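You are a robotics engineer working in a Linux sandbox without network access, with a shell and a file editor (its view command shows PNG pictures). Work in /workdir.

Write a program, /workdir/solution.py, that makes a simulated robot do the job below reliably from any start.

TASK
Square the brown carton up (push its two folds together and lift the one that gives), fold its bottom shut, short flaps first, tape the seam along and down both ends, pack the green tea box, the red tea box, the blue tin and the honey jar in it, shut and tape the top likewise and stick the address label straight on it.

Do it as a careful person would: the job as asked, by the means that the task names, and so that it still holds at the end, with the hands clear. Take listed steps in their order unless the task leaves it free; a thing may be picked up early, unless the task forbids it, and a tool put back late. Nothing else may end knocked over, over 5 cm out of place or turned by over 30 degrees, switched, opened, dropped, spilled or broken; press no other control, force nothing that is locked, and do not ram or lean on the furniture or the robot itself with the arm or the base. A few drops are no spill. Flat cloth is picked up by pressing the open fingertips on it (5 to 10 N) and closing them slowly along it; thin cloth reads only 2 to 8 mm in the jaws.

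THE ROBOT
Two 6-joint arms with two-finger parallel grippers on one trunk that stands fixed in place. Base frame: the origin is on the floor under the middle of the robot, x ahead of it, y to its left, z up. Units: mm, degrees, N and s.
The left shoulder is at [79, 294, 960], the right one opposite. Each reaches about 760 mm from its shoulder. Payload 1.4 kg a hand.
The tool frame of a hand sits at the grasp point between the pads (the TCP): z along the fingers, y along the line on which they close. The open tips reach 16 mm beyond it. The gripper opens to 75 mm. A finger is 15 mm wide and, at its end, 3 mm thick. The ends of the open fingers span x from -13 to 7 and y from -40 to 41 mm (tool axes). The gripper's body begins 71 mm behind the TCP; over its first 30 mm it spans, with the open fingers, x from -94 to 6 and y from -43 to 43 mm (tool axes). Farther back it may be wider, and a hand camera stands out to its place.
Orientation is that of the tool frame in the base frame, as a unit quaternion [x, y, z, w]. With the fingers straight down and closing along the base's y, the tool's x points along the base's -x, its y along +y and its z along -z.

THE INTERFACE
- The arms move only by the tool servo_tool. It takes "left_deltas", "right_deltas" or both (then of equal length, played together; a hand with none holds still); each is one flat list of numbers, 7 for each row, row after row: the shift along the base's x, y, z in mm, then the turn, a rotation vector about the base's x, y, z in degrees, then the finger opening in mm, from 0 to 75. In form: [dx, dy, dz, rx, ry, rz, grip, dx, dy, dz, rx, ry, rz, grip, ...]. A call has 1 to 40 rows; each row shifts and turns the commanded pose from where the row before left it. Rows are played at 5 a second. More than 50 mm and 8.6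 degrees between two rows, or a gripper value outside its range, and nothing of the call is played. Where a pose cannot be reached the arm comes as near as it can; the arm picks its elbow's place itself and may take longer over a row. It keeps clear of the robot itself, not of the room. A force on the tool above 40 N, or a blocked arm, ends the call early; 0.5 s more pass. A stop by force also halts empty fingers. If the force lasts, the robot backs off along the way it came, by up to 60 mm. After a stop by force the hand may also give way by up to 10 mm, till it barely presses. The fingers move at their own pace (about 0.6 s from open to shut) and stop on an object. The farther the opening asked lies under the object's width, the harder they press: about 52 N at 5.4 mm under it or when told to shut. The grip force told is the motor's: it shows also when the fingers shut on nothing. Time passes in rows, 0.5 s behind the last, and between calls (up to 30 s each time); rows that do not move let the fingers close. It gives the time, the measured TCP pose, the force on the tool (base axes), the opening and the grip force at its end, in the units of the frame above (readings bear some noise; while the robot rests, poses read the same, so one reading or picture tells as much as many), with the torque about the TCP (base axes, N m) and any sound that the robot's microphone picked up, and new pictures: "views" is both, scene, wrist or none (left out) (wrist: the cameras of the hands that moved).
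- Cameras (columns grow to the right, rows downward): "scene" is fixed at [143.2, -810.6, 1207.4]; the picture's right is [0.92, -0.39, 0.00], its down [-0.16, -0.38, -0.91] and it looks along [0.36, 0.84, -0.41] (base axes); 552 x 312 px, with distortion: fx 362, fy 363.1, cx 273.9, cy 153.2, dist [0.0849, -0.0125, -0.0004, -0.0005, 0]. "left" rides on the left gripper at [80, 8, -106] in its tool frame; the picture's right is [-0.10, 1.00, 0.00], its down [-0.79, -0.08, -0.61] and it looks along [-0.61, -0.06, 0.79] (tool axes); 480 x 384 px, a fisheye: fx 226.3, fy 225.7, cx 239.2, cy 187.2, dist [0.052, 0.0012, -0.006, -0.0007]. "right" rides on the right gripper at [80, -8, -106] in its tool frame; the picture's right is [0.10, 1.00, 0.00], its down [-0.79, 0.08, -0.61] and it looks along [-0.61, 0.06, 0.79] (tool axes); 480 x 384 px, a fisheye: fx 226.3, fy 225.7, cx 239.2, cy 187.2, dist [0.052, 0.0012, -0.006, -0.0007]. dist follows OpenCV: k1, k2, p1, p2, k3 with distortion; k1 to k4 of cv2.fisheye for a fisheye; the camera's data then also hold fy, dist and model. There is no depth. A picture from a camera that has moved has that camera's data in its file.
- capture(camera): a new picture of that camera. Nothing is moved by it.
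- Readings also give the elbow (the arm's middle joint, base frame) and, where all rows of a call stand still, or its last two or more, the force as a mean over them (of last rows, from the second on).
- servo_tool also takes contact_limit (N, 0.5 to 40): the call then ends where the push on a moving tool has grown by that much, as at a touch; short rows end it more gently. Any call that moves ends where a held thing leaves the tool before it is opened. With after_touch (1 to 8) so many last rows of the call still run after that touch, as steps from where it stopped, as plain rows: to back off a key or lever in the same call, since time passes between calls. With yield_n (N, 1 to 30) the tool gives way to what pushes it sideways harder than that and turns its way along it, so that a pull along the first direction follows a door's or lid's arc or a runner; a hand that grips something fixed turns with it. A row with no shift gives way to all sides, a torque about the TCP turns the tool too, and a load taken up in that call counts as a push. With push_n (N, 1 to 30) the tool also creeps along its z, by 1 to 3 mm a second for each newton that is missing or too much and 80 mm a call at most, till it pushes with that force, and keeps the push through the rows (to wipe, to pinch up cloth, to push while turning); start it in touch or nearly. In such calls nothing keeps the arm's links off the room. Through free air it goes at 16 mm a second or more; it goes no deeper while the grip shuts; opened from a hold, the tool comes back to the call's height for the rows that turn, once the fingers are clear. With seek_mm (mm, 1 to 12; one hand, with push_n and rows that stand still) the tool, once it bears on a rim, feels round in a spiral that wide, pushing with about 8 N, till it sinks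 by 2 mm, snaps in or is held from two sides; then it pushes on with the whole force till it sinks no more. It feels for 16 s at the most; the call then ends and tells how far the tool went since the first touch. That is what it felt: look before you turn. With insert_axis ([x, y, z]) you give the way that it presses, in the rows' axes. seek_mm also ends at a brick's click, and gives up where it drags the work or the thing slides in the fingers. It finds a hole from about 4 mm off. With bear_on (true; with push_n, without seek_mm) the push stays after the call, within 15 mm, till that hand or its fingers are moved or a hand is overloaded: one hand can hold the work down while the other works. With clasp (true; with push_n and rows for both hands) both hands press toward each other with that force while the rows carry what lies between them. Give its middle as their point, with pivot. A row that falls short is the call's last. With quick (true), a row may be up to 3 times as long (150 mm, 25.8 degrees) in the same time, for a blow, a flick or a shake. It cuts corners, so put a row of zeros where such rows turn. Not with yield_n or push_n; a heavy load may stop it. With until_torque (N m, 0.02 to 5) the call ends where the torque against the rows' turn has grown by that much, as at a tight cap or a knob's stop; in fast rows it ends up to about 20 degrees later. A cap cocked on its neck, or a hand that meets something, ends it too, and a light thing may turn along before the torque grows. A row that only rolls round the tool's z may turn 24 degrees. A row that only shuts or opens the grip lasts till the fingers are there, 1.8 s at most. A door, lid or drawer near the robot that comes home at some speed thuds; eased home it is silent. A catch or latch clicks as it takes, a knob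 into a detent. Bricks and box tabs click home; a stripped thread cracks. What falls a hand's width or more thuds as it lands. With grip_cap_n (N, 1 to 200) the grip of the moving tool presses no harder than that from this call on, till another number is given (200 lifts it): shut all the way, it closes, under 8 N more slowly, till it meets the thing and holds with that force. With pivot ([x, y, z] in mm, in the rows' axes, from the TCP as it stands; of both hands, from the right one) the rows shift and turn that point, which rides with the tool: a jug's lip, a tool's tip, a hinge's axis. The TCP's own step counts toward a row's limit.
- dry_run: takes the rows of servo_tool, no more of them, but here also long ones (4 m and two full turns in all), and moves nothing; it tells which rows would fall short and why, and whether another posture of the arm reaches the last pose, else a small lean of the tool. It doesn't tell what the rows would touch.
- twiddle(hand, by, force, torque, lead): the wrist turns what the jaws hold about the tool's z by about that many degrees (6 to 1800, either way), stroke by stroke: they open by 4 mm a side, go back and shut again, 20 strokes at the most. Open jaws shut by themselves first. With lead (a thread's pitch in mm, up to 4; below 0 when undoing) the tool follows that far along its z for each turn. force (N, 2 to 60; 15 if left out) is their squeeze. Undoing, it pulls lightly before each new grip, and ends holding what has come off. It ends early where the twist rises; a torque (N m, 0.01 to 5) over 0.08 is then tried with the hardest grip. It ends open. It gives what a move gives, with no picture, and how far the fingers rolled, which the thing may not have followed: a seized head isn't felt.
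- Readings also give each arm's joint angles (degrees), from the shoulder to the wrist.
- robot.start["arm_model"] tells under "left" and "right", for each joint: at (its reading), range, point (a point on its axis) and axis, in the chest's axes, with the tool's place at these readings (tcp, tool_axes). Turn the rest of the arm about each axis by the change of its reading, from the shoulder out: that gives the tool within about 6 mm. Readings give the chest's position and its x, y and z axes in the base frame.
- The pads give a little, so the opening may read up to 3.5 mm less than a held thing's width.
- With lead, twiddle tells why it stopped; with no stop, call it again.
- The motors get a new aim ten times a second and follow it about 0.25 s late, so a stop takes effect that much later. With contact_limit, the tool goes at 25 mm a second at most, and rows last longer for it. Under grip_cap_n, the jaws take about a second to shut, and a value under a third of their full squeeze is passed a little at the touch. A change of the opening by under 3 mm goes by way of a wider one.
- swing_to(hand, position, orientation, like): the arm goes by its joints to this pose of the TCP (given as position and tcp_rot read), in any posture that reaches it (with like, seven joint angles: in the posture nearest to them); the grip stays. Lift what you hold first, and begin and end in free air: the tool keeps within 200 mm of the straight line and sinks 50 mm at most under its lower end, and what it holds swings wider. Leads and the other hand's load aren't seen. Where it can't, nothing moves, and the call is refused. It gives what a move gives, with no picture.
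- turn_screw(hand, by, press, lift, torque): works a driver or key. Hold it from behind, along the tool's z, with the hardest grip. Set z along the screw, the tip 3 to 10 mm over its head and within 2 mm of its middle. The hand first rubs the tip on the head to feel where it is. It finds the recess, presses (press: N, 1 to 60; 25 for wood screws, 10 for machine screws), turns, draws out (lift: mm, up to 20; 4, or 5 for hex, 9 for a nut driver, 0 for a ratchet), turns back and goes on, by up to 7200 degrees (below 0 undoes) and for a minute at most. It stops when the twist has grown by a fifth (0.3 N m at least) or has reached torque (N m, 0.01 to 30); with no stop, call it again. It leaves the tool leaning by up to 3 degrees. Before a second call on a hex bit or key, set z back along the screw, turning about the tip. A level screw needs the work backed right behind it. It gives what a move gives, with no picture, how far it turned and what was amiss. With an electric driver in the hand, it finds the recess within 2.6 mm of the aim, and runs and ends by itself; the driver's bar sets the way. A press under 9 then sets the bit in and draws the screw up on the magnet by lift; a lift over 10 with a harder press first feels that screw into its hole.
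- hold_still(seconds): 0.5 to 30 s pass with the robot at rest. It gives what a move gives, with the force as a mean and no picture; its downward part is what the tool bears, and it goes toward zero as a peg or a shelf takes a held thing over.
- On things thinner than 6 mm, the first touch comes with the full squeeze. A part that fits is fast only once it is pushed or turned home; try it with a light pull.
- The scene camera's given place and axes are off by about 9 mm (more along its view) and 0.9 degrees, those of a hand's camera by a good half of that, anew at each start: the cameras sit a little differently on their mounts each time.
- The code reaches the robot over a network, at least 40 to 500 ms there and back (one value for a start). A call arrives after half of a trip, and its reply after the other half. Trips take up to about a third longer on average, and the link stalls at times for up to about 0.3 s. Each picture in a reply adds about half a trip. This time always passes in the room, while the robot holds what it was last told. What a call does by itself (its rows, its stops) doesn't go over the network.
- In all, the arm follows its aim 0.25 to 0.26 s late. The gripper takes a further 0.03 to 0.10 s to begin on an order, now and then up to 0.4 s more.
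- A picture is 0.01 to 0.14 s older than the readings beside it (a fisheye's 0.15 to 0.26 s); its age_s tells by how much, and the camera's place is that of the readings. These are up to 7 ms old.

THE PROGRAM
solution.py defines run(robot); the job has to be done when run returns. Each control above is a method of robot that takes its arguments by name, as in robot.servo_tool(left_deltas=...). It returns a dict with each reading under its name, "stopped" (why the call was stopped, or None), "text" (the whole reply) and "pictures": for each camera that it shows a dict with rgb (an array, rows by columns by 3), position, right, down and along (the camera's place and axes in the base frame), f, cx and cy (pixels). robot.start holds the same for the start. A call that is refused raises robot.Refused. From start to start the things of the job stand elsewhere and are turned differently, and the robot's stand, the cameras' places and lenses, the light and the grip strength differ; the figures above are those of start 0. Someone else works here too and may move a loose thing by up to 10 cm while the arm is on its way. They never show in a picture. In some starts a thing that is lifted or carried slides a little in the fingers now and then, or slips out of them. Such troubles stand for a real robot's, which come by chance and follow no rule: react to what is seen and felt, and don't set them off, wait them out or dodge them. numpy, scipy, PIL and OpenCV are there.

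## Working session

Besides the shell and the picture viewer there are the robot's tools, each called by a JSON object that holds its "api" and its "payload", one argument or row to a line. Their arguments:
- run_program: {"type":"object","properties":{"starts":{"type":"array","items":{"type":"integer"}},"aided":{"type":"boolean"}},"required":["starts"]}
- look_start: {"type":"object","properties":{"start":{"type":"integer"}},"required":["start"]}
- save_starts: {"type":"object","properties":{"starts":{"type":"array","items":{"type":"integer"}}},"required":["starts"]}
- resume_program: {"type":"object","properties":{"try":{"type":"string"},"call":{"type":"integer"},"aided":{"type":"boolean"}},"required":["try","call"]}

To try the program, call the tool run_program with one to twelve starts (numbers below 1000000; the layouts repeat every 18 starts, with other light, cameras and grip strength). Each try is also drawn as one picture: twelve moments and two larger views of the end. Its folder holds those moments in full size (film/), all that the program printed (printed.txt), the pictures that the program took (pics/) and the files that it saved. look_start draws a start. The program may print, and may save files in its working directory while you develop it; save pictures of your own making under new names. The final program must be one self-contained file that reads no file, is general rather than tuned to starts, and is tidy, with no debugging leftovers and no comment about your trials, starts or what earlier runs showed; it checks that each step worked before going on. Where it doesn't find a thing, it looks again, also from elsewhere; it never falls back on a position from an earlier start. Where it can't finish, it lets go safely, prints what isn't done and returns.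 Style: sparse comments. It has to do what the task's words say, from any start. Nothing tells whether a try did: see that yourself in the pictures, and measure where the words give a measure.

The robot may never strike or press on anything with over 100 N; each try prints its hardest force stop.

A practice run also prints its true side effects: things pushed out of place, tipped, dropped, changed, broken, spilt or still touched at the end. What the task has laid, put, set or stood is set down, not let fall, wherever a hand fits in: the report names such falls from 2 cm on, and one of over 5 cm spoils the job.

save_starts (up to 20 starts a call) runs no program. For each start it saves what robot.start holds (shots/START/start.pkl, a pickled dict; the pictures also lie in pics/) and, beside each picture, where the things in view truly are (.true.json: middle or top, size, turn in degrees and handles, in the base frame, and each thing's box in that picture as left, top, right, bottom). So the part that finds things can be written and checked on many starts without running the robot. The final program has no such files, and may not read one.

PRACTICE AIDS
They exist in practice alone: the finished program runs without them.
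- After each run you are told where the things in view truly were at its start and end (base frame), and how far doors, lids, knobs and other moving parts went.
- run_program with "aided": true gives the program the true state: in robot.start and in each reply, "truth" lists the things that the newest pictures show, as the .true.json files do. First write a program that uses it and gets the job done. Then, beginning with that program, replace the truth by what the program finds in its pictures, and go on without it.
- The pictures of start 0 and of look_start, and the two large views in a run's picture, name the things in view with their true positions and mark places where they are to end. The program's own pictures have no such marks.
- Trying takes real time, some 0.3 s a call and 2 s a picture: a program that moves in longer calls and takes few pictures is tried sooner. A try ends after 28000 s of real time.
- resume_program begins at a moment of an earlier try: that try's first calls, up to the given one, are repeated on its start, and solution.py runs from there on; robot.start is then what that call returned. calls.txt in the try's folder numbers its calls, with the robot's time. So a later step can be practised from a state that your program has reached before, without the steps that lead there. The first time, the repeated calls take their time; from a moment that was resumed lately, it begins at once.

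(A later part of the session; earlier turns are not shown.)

```bash
cd /workdir && ls && wc -l src/* && ./sum 070 'shift|GUN|gun |TROUBLE|EXC|why' | cut -c1-220 | head -150
```

```text
__pycache__
cal.pkl
cal1.py
cal2.py
cal3.py
data
ed.py
exp
fake.py
fin
go.py
last
layouts.pkl
lib.py
mk
mont.py
old
pics
pv
runs
shots
solution.py
src
src_069
start0
sum
survey.pkl
sv.py
t.py
t2.py
t3.py
t4.py
v
   124 src/body.py
   223 src/cam.py
   425 src/carton.py
   123 src/dev.py
   194 src/find.py
    63 src/job.py
   118 src/kin.py
    15 src/main.py
   192 src/pack.py
   262 src/rig.py
   169 src/rig0.py
   177 src/shape.py
   304 src/tape.py
  2389 total
12:53:27
070_start20 #106 t360 == s3
#128 t406 gun 0.70 0.84 2.92 dC[-0 -0 -1][0 0 0] lw91
GUN [368.0, -616.0, 769.0] 10.0 0 [370.3 -614.5 10.2]
#131 t417 gun 0.53 0.72 2.48
#143 TROUBLE dropped step:2228
#159 t482 gun 0.49 0.67 2.09 dC[0 -0 -3][0 0 -0] lw89
#167 t518 gun 0.46 0.50 2.95 dC[0 -0 -3][-0 -0 -0] lw89
070_start23 #100 t313 == s3
#124 t360 gun 0.65 0.80 3.02 dC[1 -1 -2][-0 0 0] rw90
GUN [468.0, -466.0, 769.0] 10.0 0 [454.8 -469.4 10 ]
#127 t370 gun 0.58 0.81 2.81
#136 TROUBLE dropped step:2228
#160 TROUBLE the tape gun is not where it should be step:2222 ready_gun:1649 see_gun:1598 review:1063
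#181 TROUBLE the tape gun is not where it should be step:2222 ready_gun:1649 see_gun:1598 review:1063
070_start24 #174 t464 == up
#128 t359 gun 0.66 0.84 2.91 dC[1 -1 -3][0 0 0] lw91
GUN [411.0, -462.0, 769.0] 10.0 0 [397.3 -466.4 9.6]
#131 t366 gun 0.57 0.83 2.38 dC[1 -1 -3][-0 -0 0] lw91
#143 TROUBLE dropped step:2228
#159 t424 gun 0.46 0.74 2.96 dC[-0 1 -4][-0 -0 0] lw88
#159 t424 shift [597.1 -423.1 107.8] 0 to [383 -478.7 78.7] 0 at 14
070_start26 #120 t335 == s3
#143 t396 gun 0.69 0.85 2.97 dC[-0 1 -0][-0 -0 0] rw90
GUN [564.0, -574.0, 769.0] 17.0 0 [570.7 -575.4 16.5]
#146 t407 gun 0.52 0.76 2.33 dC[-0 1 -0][-0 0 0] rw90
#158 TROUBLE dropped step:2228
#174 t469 gun 0.46 0.48 1.09 dC[-2 3 -0][0 0 0] lw88
#174 t469 shift [642.3 -602.8 136.9] 180 to [551.2 -573.4 136.9] 180 at 14
070_start34 #109 t318 == s3
#130 t383 gun 0.67 0.81 2.87 dC[-0 0 -2][0 0 0] lw90
GUN [519.0, -600.0, 769.0] 25.0 0 [512.8 -600.3 24.7]
#133 t393 gun 0.52 0.73 2.26
#145 TROUBLE dropped step:2228
#169 TROUBLE the tape gun is not where it should be step:2222 ready_gun:1649 see_gun:1598 review:1063
#190 TROUBLE the tape gun is not where it should be step:2222 ready_gun:1649 see_gun:1598 review:1063
070_start58 #106 t341 == s3
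#128 t391 gun 0.65 0.84 2.94 dC[1 0 -1][-0 -0 0] rw91
GUN [353.0, -523.0, 769.0] 13.0 0 [369.9 -518.1 12.6]
#131 t401 gun 0.53 0.74 2.50 dC[1 0 -1][0 0 0] rw91
#141 TROUBLE dropped step:2228
#165 TROUBLE the tape gun is not where it should be step:2222 ready_gun:1649 see_gun:1598 review:1063
#178 t538 gun 0.51 0.66 1.08 dC[0 1 -1][-0 -0 -0] lw91
070_start63 #193 t548 == up
why pin l 7.5 1:lee=-0.6 1:room38=0.2
#142 t407 gun 0.69 0.90 3.06 dC[0 -1 -2][-0 0 0] lw91
GUN [346.0, -628.0, 769.0] 1.0 0 [344.3 -626.1 0.5]
#145 t416 gun 0.57 0.80 2.47
#154 TROUBLE dropped step:2228
#178 t507 gun 0.45 0.53 3.18 dC[1 -0 -3][0 -0 0] lw86
070_start65 #38 t117 == s1
#62 TROUBLE a move was cut short square:1342 erect:1313 pin:1288 move:762 play:779
#112 TROUBLE a move was cut short square:1342 erect:1313 pin:1295 move:762 play:779
#139 TROUBLE a move was cut short square:1342 erect:1313 pin:1295 move:762 play:779
EXC Failed('a move was cut short') run:2218 attempt:2074 square:1342 erect:1313 pin:1295 move:762 play:779
```

```bash
cd /workdir; cat sum; cat mk; cat exp/drop.py
```

```text
#!/bin/bash
# sum [run] : troubles of each start of a run
cd /workdir; r=${1:-$(ls runs | tail -1 | cut -c1-3)}; date +%T
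for d in $(ls -dv runs/${r}_*); do echo "${d#runs/} $(grep == $d/out.txt | tail -1 | cut -d' ' -f1-4)"; grep -E "${2:-TROUBLE|EXC|MOVED|SLID|^#[0-9]+ \[}" $d/out.txt | grep -v "'heard: snap'" | sed 's/out of reach, approached as far as the arm can: row [0-9]*//' | cut -c1-${W:-210} | head -${H:-6}; done
#!/bin/bash
# mk RES UPTO [file]
cd /workdir; (cat src/{kin,body,shape,cam,rig,find,carton,tape,pack,job,dev}.py; echo "RES, UPTO = $1, $2"; cat ${3:-go.py}) > solution.py; python3 -m py_compile solution.py; date +%T


class G(Dev, Job):
    def trouble(self, e):
        import traceback
        print('#%d TROUBLE %s %s' % (self.n, str(e)[:120], ' '.join('%s:%d' % (t.name, t.lineno) for t in traceback.extract_tb(e.__traceback__)[1:])))

@guarded
def run(robot):
    g = G(robot, RES)
    for k, (name, step) in enumerate(g.steps()[:3]):
        g.attempt(step); g.done = k + 1; g.mark('s%d' % (k + 1))
    def where():
        t = g.truth['tape gun']; print('GUN', t['centre'], t['yaw'], t['tilt'], g.things['tape gun'].place)
    def step():
        g.ready_gun(); where()
        if not hasattr(g, 'dropped'):
            g.take_gun(); g.park('left')
            g.travel('right', g.wield(HANDLE)(on_seam(g.carton, SEAM[0, 0] + 45, *SEAM[0, 1:])[0]))
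            g.dropped = True
            g.jaws('right', 30.0); g.jaws('right', 0.0)
            raise Failed('dropped')
    g.attempt(lambda: g.align(False))
    g.attempt(step); g.mark('up')
    g.attempt(g.tidy); where(); print('home', g.home)
```

```bash
cd /workdir && cat src/rig.py src/job.py src/main.py
```

```text
class Failed(Exception):
    """A step did not work and may be tried again."""


class Unfinished(Exception):
    """A step cannot be made good."""


FRICTION = np.array([0.13, 0.35, 0.25, 0.2, 0.2, 0.25])
ATTITUDES = np.array([turn(Z, az) @ turn(Y, 180.0 - lean) @ turn(Z, roll)
                      for lean in range(0, 91, 10)
                      for az in np.linspace(0, 360, max(1, int(34 * sd(lean))), endpoint=False)
                      for roll in range(0, 360, 20)])
POINTING = pose(R=ATTITUDES) @ pose(-TIP)


def other(hand):
    return HANDS[hand == 'left']


def short(value, wanted):
    return np.maximum(0.0, 1.0 - value / wanted)


def strain(margin):
    return 3.0 * short(margin, 9.0) ** 2 + 0.2 * short(margin, 30.0) + 3.0 * np.clip(-margin, 0.0, 3.0)


def squeeze(room):
    return 3.0 * short(room, 1.0) ** 2 + 0.2 * short(room, 2.0)


class Stance:
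    """How a hand is held in a work frame. Called, it gives the joint angles that put a force on the frame's origin."""

    def __init__(self, rig, hand, grip, cost, G, spin=np.zeros(3)):
        self.rig, self.hand, self.grip, self.cost, self.G, self.spin = rig, hand, grip, cost, G, spin
        self.arm, self.point = rig.arm[hand], inv(G)[:3, 3]

    def __call__(self, frame, force=(0, 0, 0), share=0.0, back=0.0):
        G = pose(R=from_rotvec((np.clip(share, 0, 1) - 0.5) * self.spin)) @ self.G @ pose(-back * Z)
        return self.rig.reach(self.hand, frame @ G, force, self.point)

    def shapes(self, marks):
        return [(self.arm.balls(self.arm.solve(T @ pose(R=from_rotvec(t * self.spin)) @ self.G)[0], self.grip), self.arm.radii)
                for t, (T, _, _) in zip(np.linspace(-0.5, 0.5, len(marks)), marks)]

    def lag(self, frame):
        """How far the hand stays behind the frame, with what the gears give unread."""
        q, aim = self.rig.q[self.hand], self.rig.aim[self.hand]
        return frame[:3, 3] - at(self.arm.tool(q + 0.1 * (q - aim)), self.point)

    def lack(self, frame, *ways):
        """The further force each way which would make up for the lag in these ways."""
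        give = np.radians(self.arm.give(self.rig.q[self.hand], ways, self.point))
        return np.linalg.solve(1100.0 * give * STIFFNESS @ give.T + np.eye(len(ways)), ways @ self.lag(frame)).squeeze()

    def approach(self, far, near=None):
        self.rig.travel(self.hand, far, self.grip)
        self.rig.settle(**{self.hand: far if near is None else near})


class Rig:
    """Moves both arms along joint paths."""

    def __init__(self, robot):
        self.robot = robot
        self.arm = {h: Arm(h) for h in HANDS}
        self.take(robot.start)
        self.sent = dict(self.q)
        self.aim = dict(self.q)
        self.bias = {h: np.zeros(6) for h in HANDS}
        self.drag = {h: np.zeros(6) for h in HANDS}
        self.grip = {h: 75.0 for h in HANDS}
        self.dice = np.random.default_rng(0)

    def take(self, reply):
        self.now = reply
        self.q = {h: np.delete(reply[h + '_joint angles'], 2) for h in HANDS}

    def boxes(self, *without):
        return [STAND, MAST, TOP]

    def tool(self, h):
        return self.arm[h].tool(self.q[h])

    def shape(self, h, q=None):
        return self.arm[h].balls(self.q[h] if q is None else q, self.grip[h]), self.arm[h].radii

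    def reach(self, h, T, force=(0, 0, 0), point=(0, 0, 0)):
        arm = self.arm[h]
        q, margin = arm.solve(T)
        if margin < -1.5:
            raise Failed(f'the {h} arm cannot reach {T[:3, 3].round()}')
        give = arm.give(q, force, point)
        return q + give / max(1.0, arm.stretch(q, give + arm.give(q, arm.weight * Z, arm.centre))) - arm.sag(q)

    def move(self, step=20.0, grip=None, rest=0, **options):
        """Takes each named hand through its joint angles or poses; with both, they pass their points together."""
        paths = {h: options.pop(h) for h in HANDS if h in options}
        paths = {h: [self.aim[h]] + [p if np.ndim(p) == 1 else self.reach(h, p)
                                     for p in (path if isinstance(path, list) else [path])] for h, path in paths.items()}
        for h in paths:
            self.grip[h] = float(self.grip[h] if grip is None else grip.get(h, self.grip[h]) if isinstance(grip, dict) else grip)
        rows = []
        for k in range(1, max(map(len, paths.values()))):
            legs = {h: (p[min(k - 1, len(p) - 1)], p[min(k, len(p) - 1)]) for h, p in paths.items()}
            count = 1
            for h, (a, b) in legs.items():
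                T = chain(h, np.linspace(a, b, 9))[0]
                way = np.linalg.norm(np.diff(T[:, :3, 3], axis=0), axis=1).max() / step
                spin = np.linalg.norm(rotvec(T[1:, :3, :3] @ np.swapaxes(T[:-1, :3, :3], 1, 2)), axis=1).max() / 6.5
                count = max(count, int(np.ceil(8 * max(way, spin))), int(np.ceil(np.abs(b - a).max() / 8)))
            rows += [{h: a + (b - a) * (i + 1) / count for h, (a, b) in legs.items()} for i in range(count)]
        rows += rows[-1:] * rest
        views = options.pop('views', 'none')
        for k in range(0, len(rows), 40):
            self.play(rows[k:k + 40], dict(options, views=views if k + 40 >= len(rows) else 'none'))

    def play(self, rows, options):
        for h in rows[0]:
            arm, deltas = self.arm[h], []
            for row in rows:
                self.drag[h] = np.clip(self.drag[h] + 3.0 * (row[h] - self.aim[h]), -FRICTION, FRICTION)
                q = row[h] + self.bias[h] + self.drag[h] + arm.give(row[h], arm.weight * Z, arm.centre)
                q = np.clip(q, LOW, HIGH)
                A, B = chain(h, self.sent[h])[0], chain(h, q)[0]
                deltas += [*(B[:3, 3] - A[:3, 3]), *rotvec(B[:3, :3] @ A[:3, :3].T), self.grip[h]]
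                self.aim[h], self.sent[h] = row[h], q
            options[h + '_deltas'] = [float(d) for d in deltas]
        self.take(self.robot.servo_tool(**options))
        if self.now['stopped'] or 'out of reach' in self.now['text']:
            for h in HANDS:
                self.relax(h)
            raise Failed('a move was cut short')

    def relax(self, h):
        """Aims the arm at where it is."""
        self.aim[h] = self.sent[h] = self.q[h]
        T = chain(h, self.q[h])[0]
        with suppress(self.robot.Refused):
            self.take(self.robot.swing_to(hand=h, position=T[:3, 3].tolist(), orientation=Rot.from_matrix(T[:3, :3]).as_quat().tolist()))

    def wait(self, seconds):
        self.take(self.robot.hold_still(seconds=seconds))

    def jaws(self, h, grip, **options):
        self.move(grip=grip, rest=2, **{h: self.aim[h]}, **options)
        return self.now[h + '_opening']

    def pinches(self, h):
        return 1.0 < self.now[h + '_opening'] < 16.0

    def holds(self, h):
        return self.now[h + '_opening'] > 16.0

    def withdraw(self, *hands, back=30.0):
        """Takes the force off the hands and draws them back along their fingers."""
        self.move(12.0, **{h: [self.q[h], self.tool(h) @ pose(-back * Z)] for h in hands})

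    def settle(self, rounds=2, **goals):
        """Trims the aim in free air until the hands are where they should be."""
        goals = {h: g if np.ndim(g) == 1 else self.reach(h, g) for h, g in goals.items()}
        if any(np.abs(q - self.aim[h]).max() > 1e-6 for h, q in goals.items()):
            self.move(step=12.0, **goals)
        for _ in range(rounds):
            off = {h: q for h, q in goals.items()
                   if np.linalg.norm((self.arm[h].tool(q) - self.tool(h))[:3, 3]) > 1.2}
            for h, q in off.items():
                self.bias[h] = np.clip(self.bias[h] + q - self.q[h], -2.5, 2.5)
                self.aim[h] = self.q[h]
            if off:
                self.move(**off)

    def route(self, h, goal, grip):
        arm, start, rest, boxes = self.arm[h], self.aim[h], self.shape(other(h)), self.boxes()
        room = lambda q: np.minimum(arm.clearance(q, grip, boxes, other=rest, wanted=16.0), arm.outreach(q) / 30.0 - 2.0)
        ends = room(np.array([start, goal]))
        weights = np.array([1.0, 1.0, 0.8, 0.5, 0.4, 0.2])

        def fault(nodes, spacing):
            along = np.concatenate([[0], np.cumsum(np.linalg.norm(np.diff(nodes, axis=0) * weights, axis=1) + 1e-6)])
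            s = np.linspace(0, along[-1], int(along[-1] / spacing) + 3)
            q = np.column_stack([np.interp(s, along, column) for column in nodes.T])
            wanted = np.minimum(1.5, np.minimum(ends[0] + 0.08 * s, ends[1] + 0.08 * (along[-1] - s)) - 0.15)
            return max(0.0, ((wanted - room(q)) / np.maximum(wanted, 0.5)).max()), along[-1]

        best = np.linspace(start, goal, 4)
        bad, length = fault(best, 1.2)
        for k in range(900 * (bad > 0)):
            nodes = best.copy() if k % 4 else np.linspace(start, goal, 4)
            noise = self.dice.normal(size=(2, 6)) * self.dice.integers(0, 2, (2, 1)) + self.dice.normal(size=6) * (k % 3 == 0)
            nodes[1:3] = np.clip(nodes[1:3] + noise * self.dice.choice([2.0, 5.0, 12.0]) / np.sqrt(weights), LOW + 3, HIGH - 3)
            rough = fault(nodes, 8.0)
            if 200 * rough[0] + rough[1] < 200 * bad + length:
                fine = fault(nodes, 1.2)
                if 200 * fine[0] + fine[1] < 200 * bad + length:
                    best, (bad, length) = nodes, fine
            if bad == 0 and k > 60:
                break
        if bad > 0.8:
            raise Failed(f'the {h} arm finds no free way')
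        return list(best[1:])

    def travel(self, h, goal, grip=None, **options):
        goal = goal if np.ndim(goal) == 1 else self.reach(h, goal)
        grip = self.grip[h] if grip is None else grip
        if grip < self.grip[h] - 8.0:
            self.move(grip=grip, **{h: self.aim[h]})
        self.move(**{h: self.route(h, goal, grip)}, **{'step': 32.0, **options}, grip=grip)

    def stance(self, h, marks, grip, choices=POINTING, liking=lambda R: 0.0, rivals=None, swing=False, without=('carton',)):
        """The best of the choices (tool poses in a work frame) for passing marks of (frame, force, touched boxes).

        With swing, the tool may be turned about the frame's origin, and go on turning on the way.
        """
        arm, boxes = self.arm[h], self.boxes(*without)

        def costs(G, spin, keep):
            cost = liking(G[:, :3, :3]) + (np.linalg.norm(spin, axis=1) / 120.0) ** 2
            solved, margins, point = [], [], inv(G)[:, :3, 3]
            for t, (T, force, _) in zip(np.linspace(-0.5, 0.5, len(marks)), marks):
                q, margin = arm.solve(T @ pose(R=from_rotvec(t * spin)) @ G)
                aimed = q + arm.give(q, force, point) if np.any(force) and len(G) < 1000 else q
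                margins.append(np.minimum(margin, np.minimum(aimed - LOW, HIGH - aimed).min(-1) + 2))
                solved.append((q, aimed))
            cost += strain(np.min(margins, 0)) + 20.0 * np.any(np.abs(np.diff([q for q, _ in solved], axis=0)) > 130, axis=(0, 2))
            cost += 20.0 * np.maximum(0.0, np.max([arm.stretch(q, aimed - q) for q, aimed in solved], 0) - 0.9) ** 2
            order = np.argsort(cost)[:keep]
            room = np.full(len(order), 9.0)
            for k in np.roll(np.arange(len(marks)), 1):
                (q, aimed), rival = solved[k], rivals and rivals[min(k, len(rivals) - 1)]
                room = np.minimum(room, arm.clearance(q[order], grip, boxes, marks[k][2], rival))
                room = np.minimum(room, arm.leeway(aimed[order], grip))
                if aimed is not q and rival:
                    room = np.minimum(room, arm.clearance(aimed[order], grip, [], other=rival) + 1.0)
                total = cost[order] + squeeze(room)
                alive = np.argsort(total)[:max(40, len(order) // 3)]
                order, room, total = order[alive], room[alive], total[alive]
            return total[:8], G[order[:8]], spin[order[:8]]

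        cost, G, spin = costs(choices, np.zeros((len(choices), 3)), 1200)
        for spread in (8.0, 6.0, 5.0, 4.0, 2.0) * swing:
            noise = self.dice.normal(size=(2, 15 * len(G), 3)) * spread
            noise[:, :len(G)] = 0
            cost, G, spin = costs(pose(R=from_rotvec(noise[0])) @ np.tile(G, (15, 1, 1)), np.tile(spin, (15, 1)) + 2 * noise[1], 120)
        return Stance(self, h, grip, cost[0], G[0], spin[0])

    def vantage(self, h, target, distance=280.0, towards=Z):
        """Joint angles from which the hand's camera has the target in the clear part of its picture."""
        arm = self.arm[h]
        sights = pose(target, ATTITUDES[ATTITUDES[:, 2, 2] < -0.4])
        spans = np.array([0.7, 0.85, 1.0, 1.2])
        eyes = np.concatenate([sights @ pose(-distance * span * Z) for span in spans])
        q, margin = arm.solve(eyes @ spun(X, -21.0) @ inv(LENS[h]))
        cost = (4.0 * (1.0 + eyes[:, :3, 2] @ unit(towards)) + np.repeat(np.abs(spans - 1.0), len(sights))
                + 5.0 * short(margin, 6.0) + np.abs(q - self.aim[h]).max(1) / 250.0)
        order = np.argsort(cost)[:1500]
        room = arm.clearance(q[order], self.grip[h], self.boxes(), other=self.shape(other(h)), wanted=18.0)
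        return q[order[np.argmin(cost[order] + 12.0 * short(room, 2.0))]]


class Job(Packer):
    """Takes the steps in order and tries again what goes wrong."""

    @property
    def troubles(self):
        return Failed, self.robot.Refused

    @property
    def wielding(self):
        return self.rest is not None and 'tape gun' not in self.things

    def upend(self):
        if self.carton.roll:
            self.roll()

    def turn_over(self):
        if not self.carton.closed:
            if not self.carton.roll:
                self.roll()
            self.things['carton'] = self.carton.reversed()
        self.upend()
        self.align(True)

    def steps(self):
        return ([('find the things', self.survey), ('square the carton', self.square), ('stand it on end', self.upend),
                 ('shut the bottom', self.shut), ('tape the bottom', self.seal), ('turn the carton over', self.turn_over)]
                + [(f'pack the {name}', lambda name=name: self.stow(name)) for name in GOODS]
                + [('shut the top', self.shut), ('tape the top', self.seal), ('stick the label on', self.label),
                   ('put the tape gun back', self.tidy)])

    def let_go(self):
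        """Frees both hands, puts down what they hold and takes the arms clear."""
        if self.load:
            self.put_back()
        for h in HANDS:
            with suppress(*self.troubles):
                self.move(12.0, **{h: self.q[h]})
            if self.grip[h] == 0.0 and self.now[h + '_opening'] > 1.0 and not self.arm[h].weight:
                self.jaws(h, min(75.0, self.now[h + '_opening'] + 22.0), grip_cap_n=200.0)
            with suppress(*self.troubles):
                self.withdraw(h, back=35.0)
        with suppress(*self.troubles):
            self.park('left')
        if self.wielding:
            self.leave_gun()
        self.park('right', 'left')

    def attempt(self, step):
        for tries_left in (2, 1, 0):
            try:
                if tries_left < 2 and self.edge is not None:
                    self.reinspect()
                return step()
            except self.troubles:
                self.trouble(sys.exc_info()[1])
                for _ in range(3):
                    with suppress(*self.troubles):
                        self.let_go()
                        break
                if not tries_left or self.load or self.wielding:
                    raise


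def run(robot):
    job = Job(robot)
    steps = job.steps()
    for k, (_, step) in enumerate(steps):
        try:
            job.attempt(step)
        except (Unfinished, *job.troubles) as trouble:
            with suppress(*job.troubles):
                job.tidy()
                steps.pop()
            print(f'Stopped: {trouble}. Not done:', ', '.join(name for name, _ in steps[k:]))
            return
    print('The carton is packed, taped and labelled.')
```

```bash
cd /workdir && cat src/tape.py
```

```text
ROLLER = np.array([141.5, -50.5, AXIS])
HANDLE = pose([-48, -17.5, AXIS], axes([sd(20), 0, -cd(20)], X))
GUN = np.array([(x, -17.5, AXIS, 20) for x in (-135, -100, -65)] + [(110, -25, AXIS, 26)]
               + [(36 + 30 * cd(a), 8 + 30 * sd(a), AXIS, 30) for a in range(0, 360, 60)]
               + [(*ROLLER[:2], z, 12) for z in (12, 44)])
DRAGS = np.array([pose([x, -17.5, AXIS + abs(tilt) / 4], turn(X, tilt) @ turn(Y, lean) @ axes(-Z, c * X))
                  for x in (-135, -110, -85, -50) for tilt in (-36, -24, -12, 0, 12, 24, 36) for lean in range(-60, 61, 5) for c in (1, -1)])
HINGES = [pose(R=np.array([turn(Y, lean) @ axes(-Z, c * X) for lean in range(-70, 71, 5)])) for c in (1, -1)]
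BUTT = np.array([-120.0, -17.5, AXIS])
RISING = [(0, 0, 0), (0, 0, 120), (10, 0, 220), (50, 0, 282)]
SINKING = [(-250, 0, 282), (-250, 0, 238), (-180, 0, 236), (-110, 0, 215), (-45, 0, 178), (0, 0, 110), (0, 0, 0)]
FLATS = tips([turn(Y, lean) @ axes(-Z, c * X) for lean in range(-60, 61, 5) for c in (1, -1)])
SEAM = np.array([  # the roller's way round the carton: x, z, its course, the gun's lean and the force on the card
    (122.5, 7, 90, 0, 4), (122.5, 22, 90, 0, 4), (122.5, 36, 90, 0, 3.5), (123, 48, 90, 0, 0.5), (124, 62, 90, 0, 0),
    (119, 70, 180, 0, 0), (104, 70, 180, 0, 0), (100, 63, 180, 0, 3), (88, 63, 180, 0, 8), (66, 63, 180, 0, 8),
    (44, 63, 180, 0, 8), (20, 63, 180, -8, 7), (-10, 63, 180, -20, 7), (-40, 63, 180, -33, 7), (-65, 63, 180, -44, 7),
    (-85, 63, 180, -52, 6), (-98, 63, 180, -57, 3), (-108, 64, 180, -57, 0.5), (-122, 64, 180, -57, 0),
    (-128, 54, 270, -57, 0), (-127, 42, 270, -57, 0), (-122.5, 38, 270, -57, 3), (-122.5, 22, 270, -57, 4),
    (-122.5, 4, 270, -57, 4)])
HANDOVER = 11


def on_seam(carton, x, z, course, lean, force):
    """The roller's frame, the way it goes and its force on the card."""
    R = carton.T[:3, :3] @ turn(Y, -course)
    return carton.T @ pose([x, 0, z], axes(-Y, -Z) @ turn(Z, -lean)), R[:, 0], force * R[:, 2]


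class Gripped(Thing):
    """The gun in a hand with the given pose; its state is how far it has slid and drooped in the fingers."""

    def __init__(self, tool):
        super().__init__('tape gun', np.zeros(4))
        self.tool = tool

    @property
    def grasp(self):
        return HANDLE @ pose(self.state[:3], turn(Y, self.state[3]))

    @property
    def T(self):
        return self.tool @ inv(self.grasp)


class Taper(Folder):
    """Tapes the carton's seam."""

    home, rest, cut = None, None, False

    def heard(self, sound):
        return any(line.startswith('heard') and sound in line for line in self.now['text'].split('\n'))

    def on_gun(self, gun):
        """The hand's pose on the handle, turned as far as the wrist needs; the gun follows as the jaws shut."""
        poses = pose(at(gun.T, HANDLE[:3, 3]), turn(Z, np.arange(16.0)) @ gun.T[:3, :3] @ HANDLE[:3, :3])
        return poses[np.argmin(np.abs(np.maximum(self.arm['right'].solve(poses)[0][:, 5], 113.0) - 113.0))]

    def match(self, views, guesses, spread, enough):
        """The gun's round parts fit at any heading, so it is searched for at all of them, and either side up."""
        if guesses[0].name != 'tape gun':
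            return super().match(views, guesses, spread, enough)
        for reach in (40, 280):
            for gun in (Gun(*guesses[0].place, roll) for roll in (0.0, 180.0)):
                score = self.locate(views, gun, (reach, reach, 180), 11)
                share = fit(views, [gun], [spread], self.others(gun.name))[0][0]
                if score > 0.44 and share > enough:
                    hub = np.vstack([view.colours(at(gun.T, grid(range(20, 53, 8), (-14, -7, 0), [54 * (not gun.roll)]))) for view in views])
                    self.show('gun %.2f %.2f %.2f' % (score, share, np.median(hub[:, 0] / hub[:, 1])), [])
                    if len(hub) and (np.median(hub[:, 0] / hub[:, 1]) < 1.3) == bool(gun.roll):
                        return gun

    def see_gun(self):
        return self.review([self.things['tape gun']], ['right'], distance=290.0)

    def drags(self, gun, place):
        """Ways of dragging the gun toward a place: the cost, and the goal, grip force and steps of each."""
        about = pose(BUTT, turn(X, gun.roll)) @ pose(-BUTT)
        for shift, spin in ((1.0, 1.0), (0.6, 0.6), (0.3, 0.3), (1.0, 0.4), (0.6, 0.0), (0.3, -0.2)):
            way = gun.way(place) * [shift, shift, 0.0, spin]
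            stages = [gun.changed(gun.state + t * way) for t in np.linspace(0, 1, 6)]
            marks = [(lifted(stages[k].T, up), 0 * Z, stages[k].boxes()) for k, up in ((0, 45), (0, 0), (3, 0), (5, 0), (5, 45))]
            stance = self.stance('right', marks, 62, about @ DRAGS, lambda R: 2 * np.abs(R[:, 2, 1]), without=('tape gun',))
            steps = [(stance, g.T, 1.2 * unit(way[:3] + Z)) for g in stages]
            yield (stance.cost + self.brushing(stages[2:]) + 3.0 * (stages[-1].distance(place) - gun.distance(place)) / (np.linalg.norm(gun.way(place)) + 20.0),
                   (stages[-1], 14.0 if abs(stance.G[2, 1]) > 0.3 else 45.0, steps))

    def flips(self, gun, place):
        """Ways of hanging the gun from its handle's end, loosely held, and laying it down on its other side."""
        start = pose(at(gun.T, BUTT), turn(Z, gun.state[3])) @ pose(RISING)
        for back, _, spin in grid((0, 90), [0], range(-180, 180, 40)) + [0, 0, 20]:
            goal = Gun(*place[:2] - back * turn(Z, place[2] + spin)[:2, 0], place[2] + spin)
            end = pose(at(goal.T, BUTT), turn(Z, goal.state[3] + 180.0)) @ pose(SINKING)
            frames = [*start, *[blend(start[-1], end[0], t) for t in (0.25, 0.5, 0.75)], *end]
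            hanging = np.array([T[:3, 3] - 160 * Z for T in frames[3:-3]])
            cost = (goal.distance(place) / 120.0 + self.brushing([goal]) + squeeze(gaps(hanging, self.boxes('tape gun', 'table')).min() / 70.0)
                    + squeeze((at(goal.T, GUN[2:, :3])[:, 0].min() - self.edge) / 20.0) - 7.0)
            for hinges in HINGES:
                stances = [self.stance('right', [(T, 0 * Z, [])], 62, hinges, lambda R: 0.5 * (1 + R[:, 2, 2]), without=('tape gun',)) for T in frames]
                rolls = [self.arm['right'].solve(T @ stance.G)[0][5] for stance, T in zip(stances, frames)]
                steps = list(zip(stances, frames, np.array([0, 2, 3, 4, 4, 4, 4, 4, 2, 2, 2, 2, 2, 1])[:, None] * Z))
                yield cost + max(stance.cost for stance in stances) + 20.0 * (np.abs(np.diff(rolls)).max() > 130), (goal, 14.0, steps)

    def shift_gun(self, place):
        """Brings the gun nearer to lying face up at the place."""
        gun = self.things['tape gun']
        goal, force, steps = best([*self.drags(gun, place), *(self.flips(gun, place) if gun.roll else ())])
        self.show('shift %s %d to %s %d at %d' % (gun.place, gun.roll, goal.place, goal.roll, force), [])
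        (first, A, _), (last, B, _) = steps[0], steps[-1]
        path = [stance(T, pull) for stance, T, pull in steps] + [last(B)]
        first.approach(first(lifted(A, 45.0)), first(lifted(A, 36.0)))
        self.move(10.0, right=first(A))
        if self.jaws('right', 0.0, grip_cap_n=force) > 12.0:
            self.move(8.0, right=path)
            self.things['tape gun'] = goal
        self.jaws('right', 62.0, grip_cap_n=200.0)
        self.withdraw('right', back=50.0)
        return self.see_gun()

    def handy(self, gun):
        return not gun.roll and self.arm['right'].solve(pose([0 * Z, 80 * Z]) @ self.on_gun(gun))[1].min() > 2.0

    def ready_gun(self):
        """Sees to it that the gun lies face up and within reach, near its place."""
        gun, plain = self.see_gun(), Gun(0, 0, 0)
        self.home = gun.place if self.home is None else self.home
        probes = [('right', lifted(plain.T @ HANDLE, up)[None], 60, 0 * Z) for up in (0, 80)]
        place = self.home if self.handy(Gun(*self.home)) else self.spot(self.home, [plain], GUN[2:, :3], probes, (130.0, 130.0, 60.0))
        for _ in range(7):
            if self.handy(gun) and gun.distance(place) < 130.0:
                return
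            place = self.spot(self.home, [plain], GUN[2:, :3], probes, (130.0, 130.0, 60.0))
            gun = self.shift_gun(place)
        raise Failed('the tape gun is out of reach')

    def take_gun(self):
        for _ in range(3):
            self.travel('right', lifted(self.on_gun(self.things['tape gun']), 60.0), 65.0)
            if self.unmoved('right', 'tape gun'):
                break
            self.show('GUNMOVED', [])
            self.ready_gun()
        T = self.on_gun(self.things['tape gun'])
        self.travel('right', lifted(T, 60.0), 65.0)
        self.settle(right=lifted(T, 36.0))
        self.settle(right=T)
        if abs(self.jaws('right', 0.0, grip_cap_n=200.0) - 22.0) > 5.0:
            raise Failed('the tape gun is not in the hand')
        self.wield(HANDLE)
        self.rest = T
        del self.things['tape gun']
        self.move(10.0, right=lifted(T, 80.0))

    def wield(self, grasp):
        self.arm['right'].hold(np.column_stack([at(inv(grasp), GUN[:, :3]), GUN[:, 3]]), 4.0, at(inv(grasp), [15, -5, AXIS]))
        return Stance(self, 'right', 0.0, 0.0, pose(-ROLLER) @ grasp)

    def gauge_gun(self):
        """Sees how the gun sits in the hand; tape sticks only if the roller lies flat."""
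        self.jaws('right', 0.0, views='wrist')
        arm, q, gun = self.arm['right'], self.q['right'], Gripped(self.tool('right'))
        view = View(self.now['pictures']['right'], arm, q, arm.balls(q, 22.0)[:len(RADII)], RADII)
        fits = [(fit([view], [g], [[5.0, 4.0, 5.0, 6.0]], (), (25, 18, 12, 8, 5, 3))[0][0], g)
                for g in map(gun.changed, grid([0], [0], [0], (0, 6, 12)))]
        share, gun = max(fits, key=lambda f: f[0])
        self.show('grasp %.2f %s' % (share, gun.state), [])
        if not self.holds('right') or share < 0.4 or np.abs(gun.state).max() > 14.0:
            raise Failed('the tape gun has slipped')
        return self.wield(gun.grasp)

    def leave_gun(self):
        """Lays the gun back; if it has slipped, it lies somewhere on the way."""
        T, gun = self.rest, self.rest @ inv(HANDLE)
        gun = Gun(*gun[:2, 3], heading(gun[:, 0]))
        if self.holds('right'):
            self.travel('right', lifted(T, 60.0), step=25.0)
            self.settle(right=lifted(T, 25.0))
            self.move(6.0, right=lifted(T, -2.0))
        slipped = not self.holds('right')
        self.arm['right'].hold()
        self.move(right=self.aim['right'])
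        self.jaws('right', 60.0)
        if slipped:
            gun.state[:2] += 0.4 * (self.tool('right')[:2, 3] - gun.state[:2])
        else:
            self.move(right=lifted(T, 60.0))
        self.things['tape gun'] = gun

    def clamp(self, rivals):
        """Presses both long flaps shut with the left hand's spread fingers."""
        carton = self.carton
        back, front = carton.state[[5 + BACK, 5 + FRONT]]
        angles, middles = np.linspace(min(back, front), 90.0, 5), np.linspace(FLAP / 2 * (sd(front) - sd(back)), 0.0, 5)
        spans, plans = np.minimum(75.0, 2 * (76.75 - 60 * sd(angles))), []
        for x in (-15, -40, -65):
            frames = carton.T @ pose(np.column_stack([np.full(5, x), middles, LID + 60 * cd(angles)]))
            marks = [(lifted(T, 3.0), -force * Z, carton.folded({BACK: a, FRONT: a}).boxes())
                     for T, a, force in zip(frames, angles, np.linspace(2, 10, 5))]
            marks[0] = lifted(frames[0], 25.0), *marks[0][1:]
            stance = self.stance('left', marks, spans[0], FLATS, lambda R: 1 + R[:, 2, 2] - x / 100, rivals=[None] * 4 + rivals)
            plans.append((stance.cost, (stance, frames)))
        stance, frames = best(plans)
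        stance.approach(stance(lifted(frames[0], 25.0)), stance(lifted(frames[0], 16.0)))
        for T, span, (_, force, _) in zip(frames, spans, marks):
            self.move(10.0, span, left=stance(T, force))
        if self.jaws('left', 20.0) > 22.5:
            raise Failed('the long flaps are not held shut')
        self.things['carton'] = carton.folded(dict.fromkeys(range(4), 90.0))
        return stance, frames[-1]

    def steady(self, rivals):
        """Moves the left hand from the seam to beside the tape."""
        carton = self.carton
        plans = [(self.stance('left', [(T, -10 * Z, carton.boxes())] * len(rivals), 0, liking=lambda R: 1 + R[:, 2, 2], rivals=rivals), T)
                 for T in carton.T @ pose(grid((-50, -15), [52], [LID + 1]))]
        stance, T = min(plans, key=lambda plan: plan[0].cost)
        self.withdraw('left')
        stance.approach(stance(lifted(T, 20.0)), stance(lifted(T, 8.0)))
        self.move(10.0, left=[stance(T), stance(T, -10 * Z)])
        return stance, T

    def tape(self):
        carton, trim, rips = self.carton, np.zeros(3), []
        along = carton.T[:3, 0]
        gun = self.wield(HANDLE)
        rivals = gun.shapes([on_seam(carton, *row) for row in SEAM])
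        self.arm['right'].hold()
        stay, spot = self.clamp([rivals[HANDOVER - 1]])
        self.take_gun()

        def run(row, gain=0.8):
            T, way, push = on_seam(carton, *row)
            free = np.array([way, carton.T[:3, 1], np.cross(way, carton.T[:3, 1])])[:3 - push.any()]
            for _ in range(1 if push.any() else 4):
                force = push + 0.6 * way + trim
                self.move(6.0, right=gun(T, force), left=stay(spot, -10 * Z - 0.6 * (force @ along) * along))
                rips.append(self.heard('rip'))
                if np.linalg.norm(gun.lag(T)) > 35.0:
                    raise Failed('the tape gun is stuck')
                self.show('%d %d %s %s %s' % (row[0], row[1], trim @ carton.T[:3, :3], (gun.lag(T) @ carton.T[:3, :3]).round(), 'r' * self.heard('rip')), [])
                trim[:] = np.clip(trim + gain * gun.lack(T, *free) @ free, -3.0, 3.0)
                if np.abs(free @ gun.lag(T)).max() < 3.5:
                    break

        start = lambda off: gun(on_seam(carton, SEAM[0, 0] + off, *SEAM[0, 1:])[0])
        self.travel('right', start(35.0))
        for harder in (0.0, 0.7, 1.4):
            gun = self.gauge_gun()
            self.settle(right=start(15.0))
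            for row in SEAM[:3]:
                run(row + [0, 0, 0, 0, harder])
            if any(rips):
                break
            self.move(8.0, right=[gun(on_seam(carton, 140, *SEAM[2, 1:])[0]), start(35.0)], left=stay(spot, -10 * Z))
        else:
            raise Failed('the tape does not stick')
        for k, row in enumerate(SEAM[3:], 3):
            if k == HANDOVER:
                stay, spot = self.steady(rivals[HANDOVER - 1::2])
            run(row)
        for lean, force in ((-42, 3.5), (-30, 3.5), (-24, 4.5), (-18, 5.5)):
            run([-128, *SEAM[-1, 1:3], lean, force], 0.0)
            if self.heard('snap'):
                break
        else:
            raise Failed('the tape is not cut')
        self.cut = True
        self.move(8.0, right=[gun(on_seam(carton, x, *SEAM[-1, 1:3], lean, 0)[0]) for x in (-136, -165)], left=stay(spot, -10 * Z))
        self.withdraw('left')
        self.park('left')
        self.leave_gun()

    def taped(self, steep):
        """Whether the seam and the left wall, where the tape ends, are more deeply coloured than the card beside."""
        views = [self.look(h, at(self.carton.T, [-70 * s, 0, 30]), 260.0, steep * Z - s * self.carton.T[:3, 0]) for h, s in SIDE.items()]
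        carton = self.inspect()
        spots = np.vstack([grid([-113.5], [0], (26, 38)), grid(range(-90, 91, 30), [0], [LID])])
        facing = np.array([-X, -X] + [Z] * 7) @ carton.T[:3, :3].T
        P = at(carton.T, spots[:, None] + grid([0], (-9, -3, 3, 9, -55, -45, 45, 55), [0]))
        deeper = []
        for view in views:
            rgb = sample(view.rgb, view.project(P)) + 5.0
            depth = np.log(rgb[..., 0] / rgb[..., 2])
            deeper.append((depth[:, :4].min(1) - depth[:, 4:].mean(1)) * (((view.T[:3, 3] - P[:, 0]) * facing).sum(1) > 0))
        self.show('taped %s' % (100 * np.max(deeper, 0)).round(), [])
        return np.max(deeper, 0).min() > 0.05

    def seal(self):
        self.ready_gun()
        if not self.cut:
            self.align(False)
            self.tape()
        self.cut = False
        if not any(map(self.taped, (0.7, 0.3))):
            raise Failed('the tape does not run along the seam and down both ends')

    def tidy(self):
        if self.home is not None:
            gun = self.see_gun()
            for _ in range(5):
                if gun.distance(self.home) > 34.0:
                    gun = self.shift_gun(self.home)
        self.park(*HANDS)
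```

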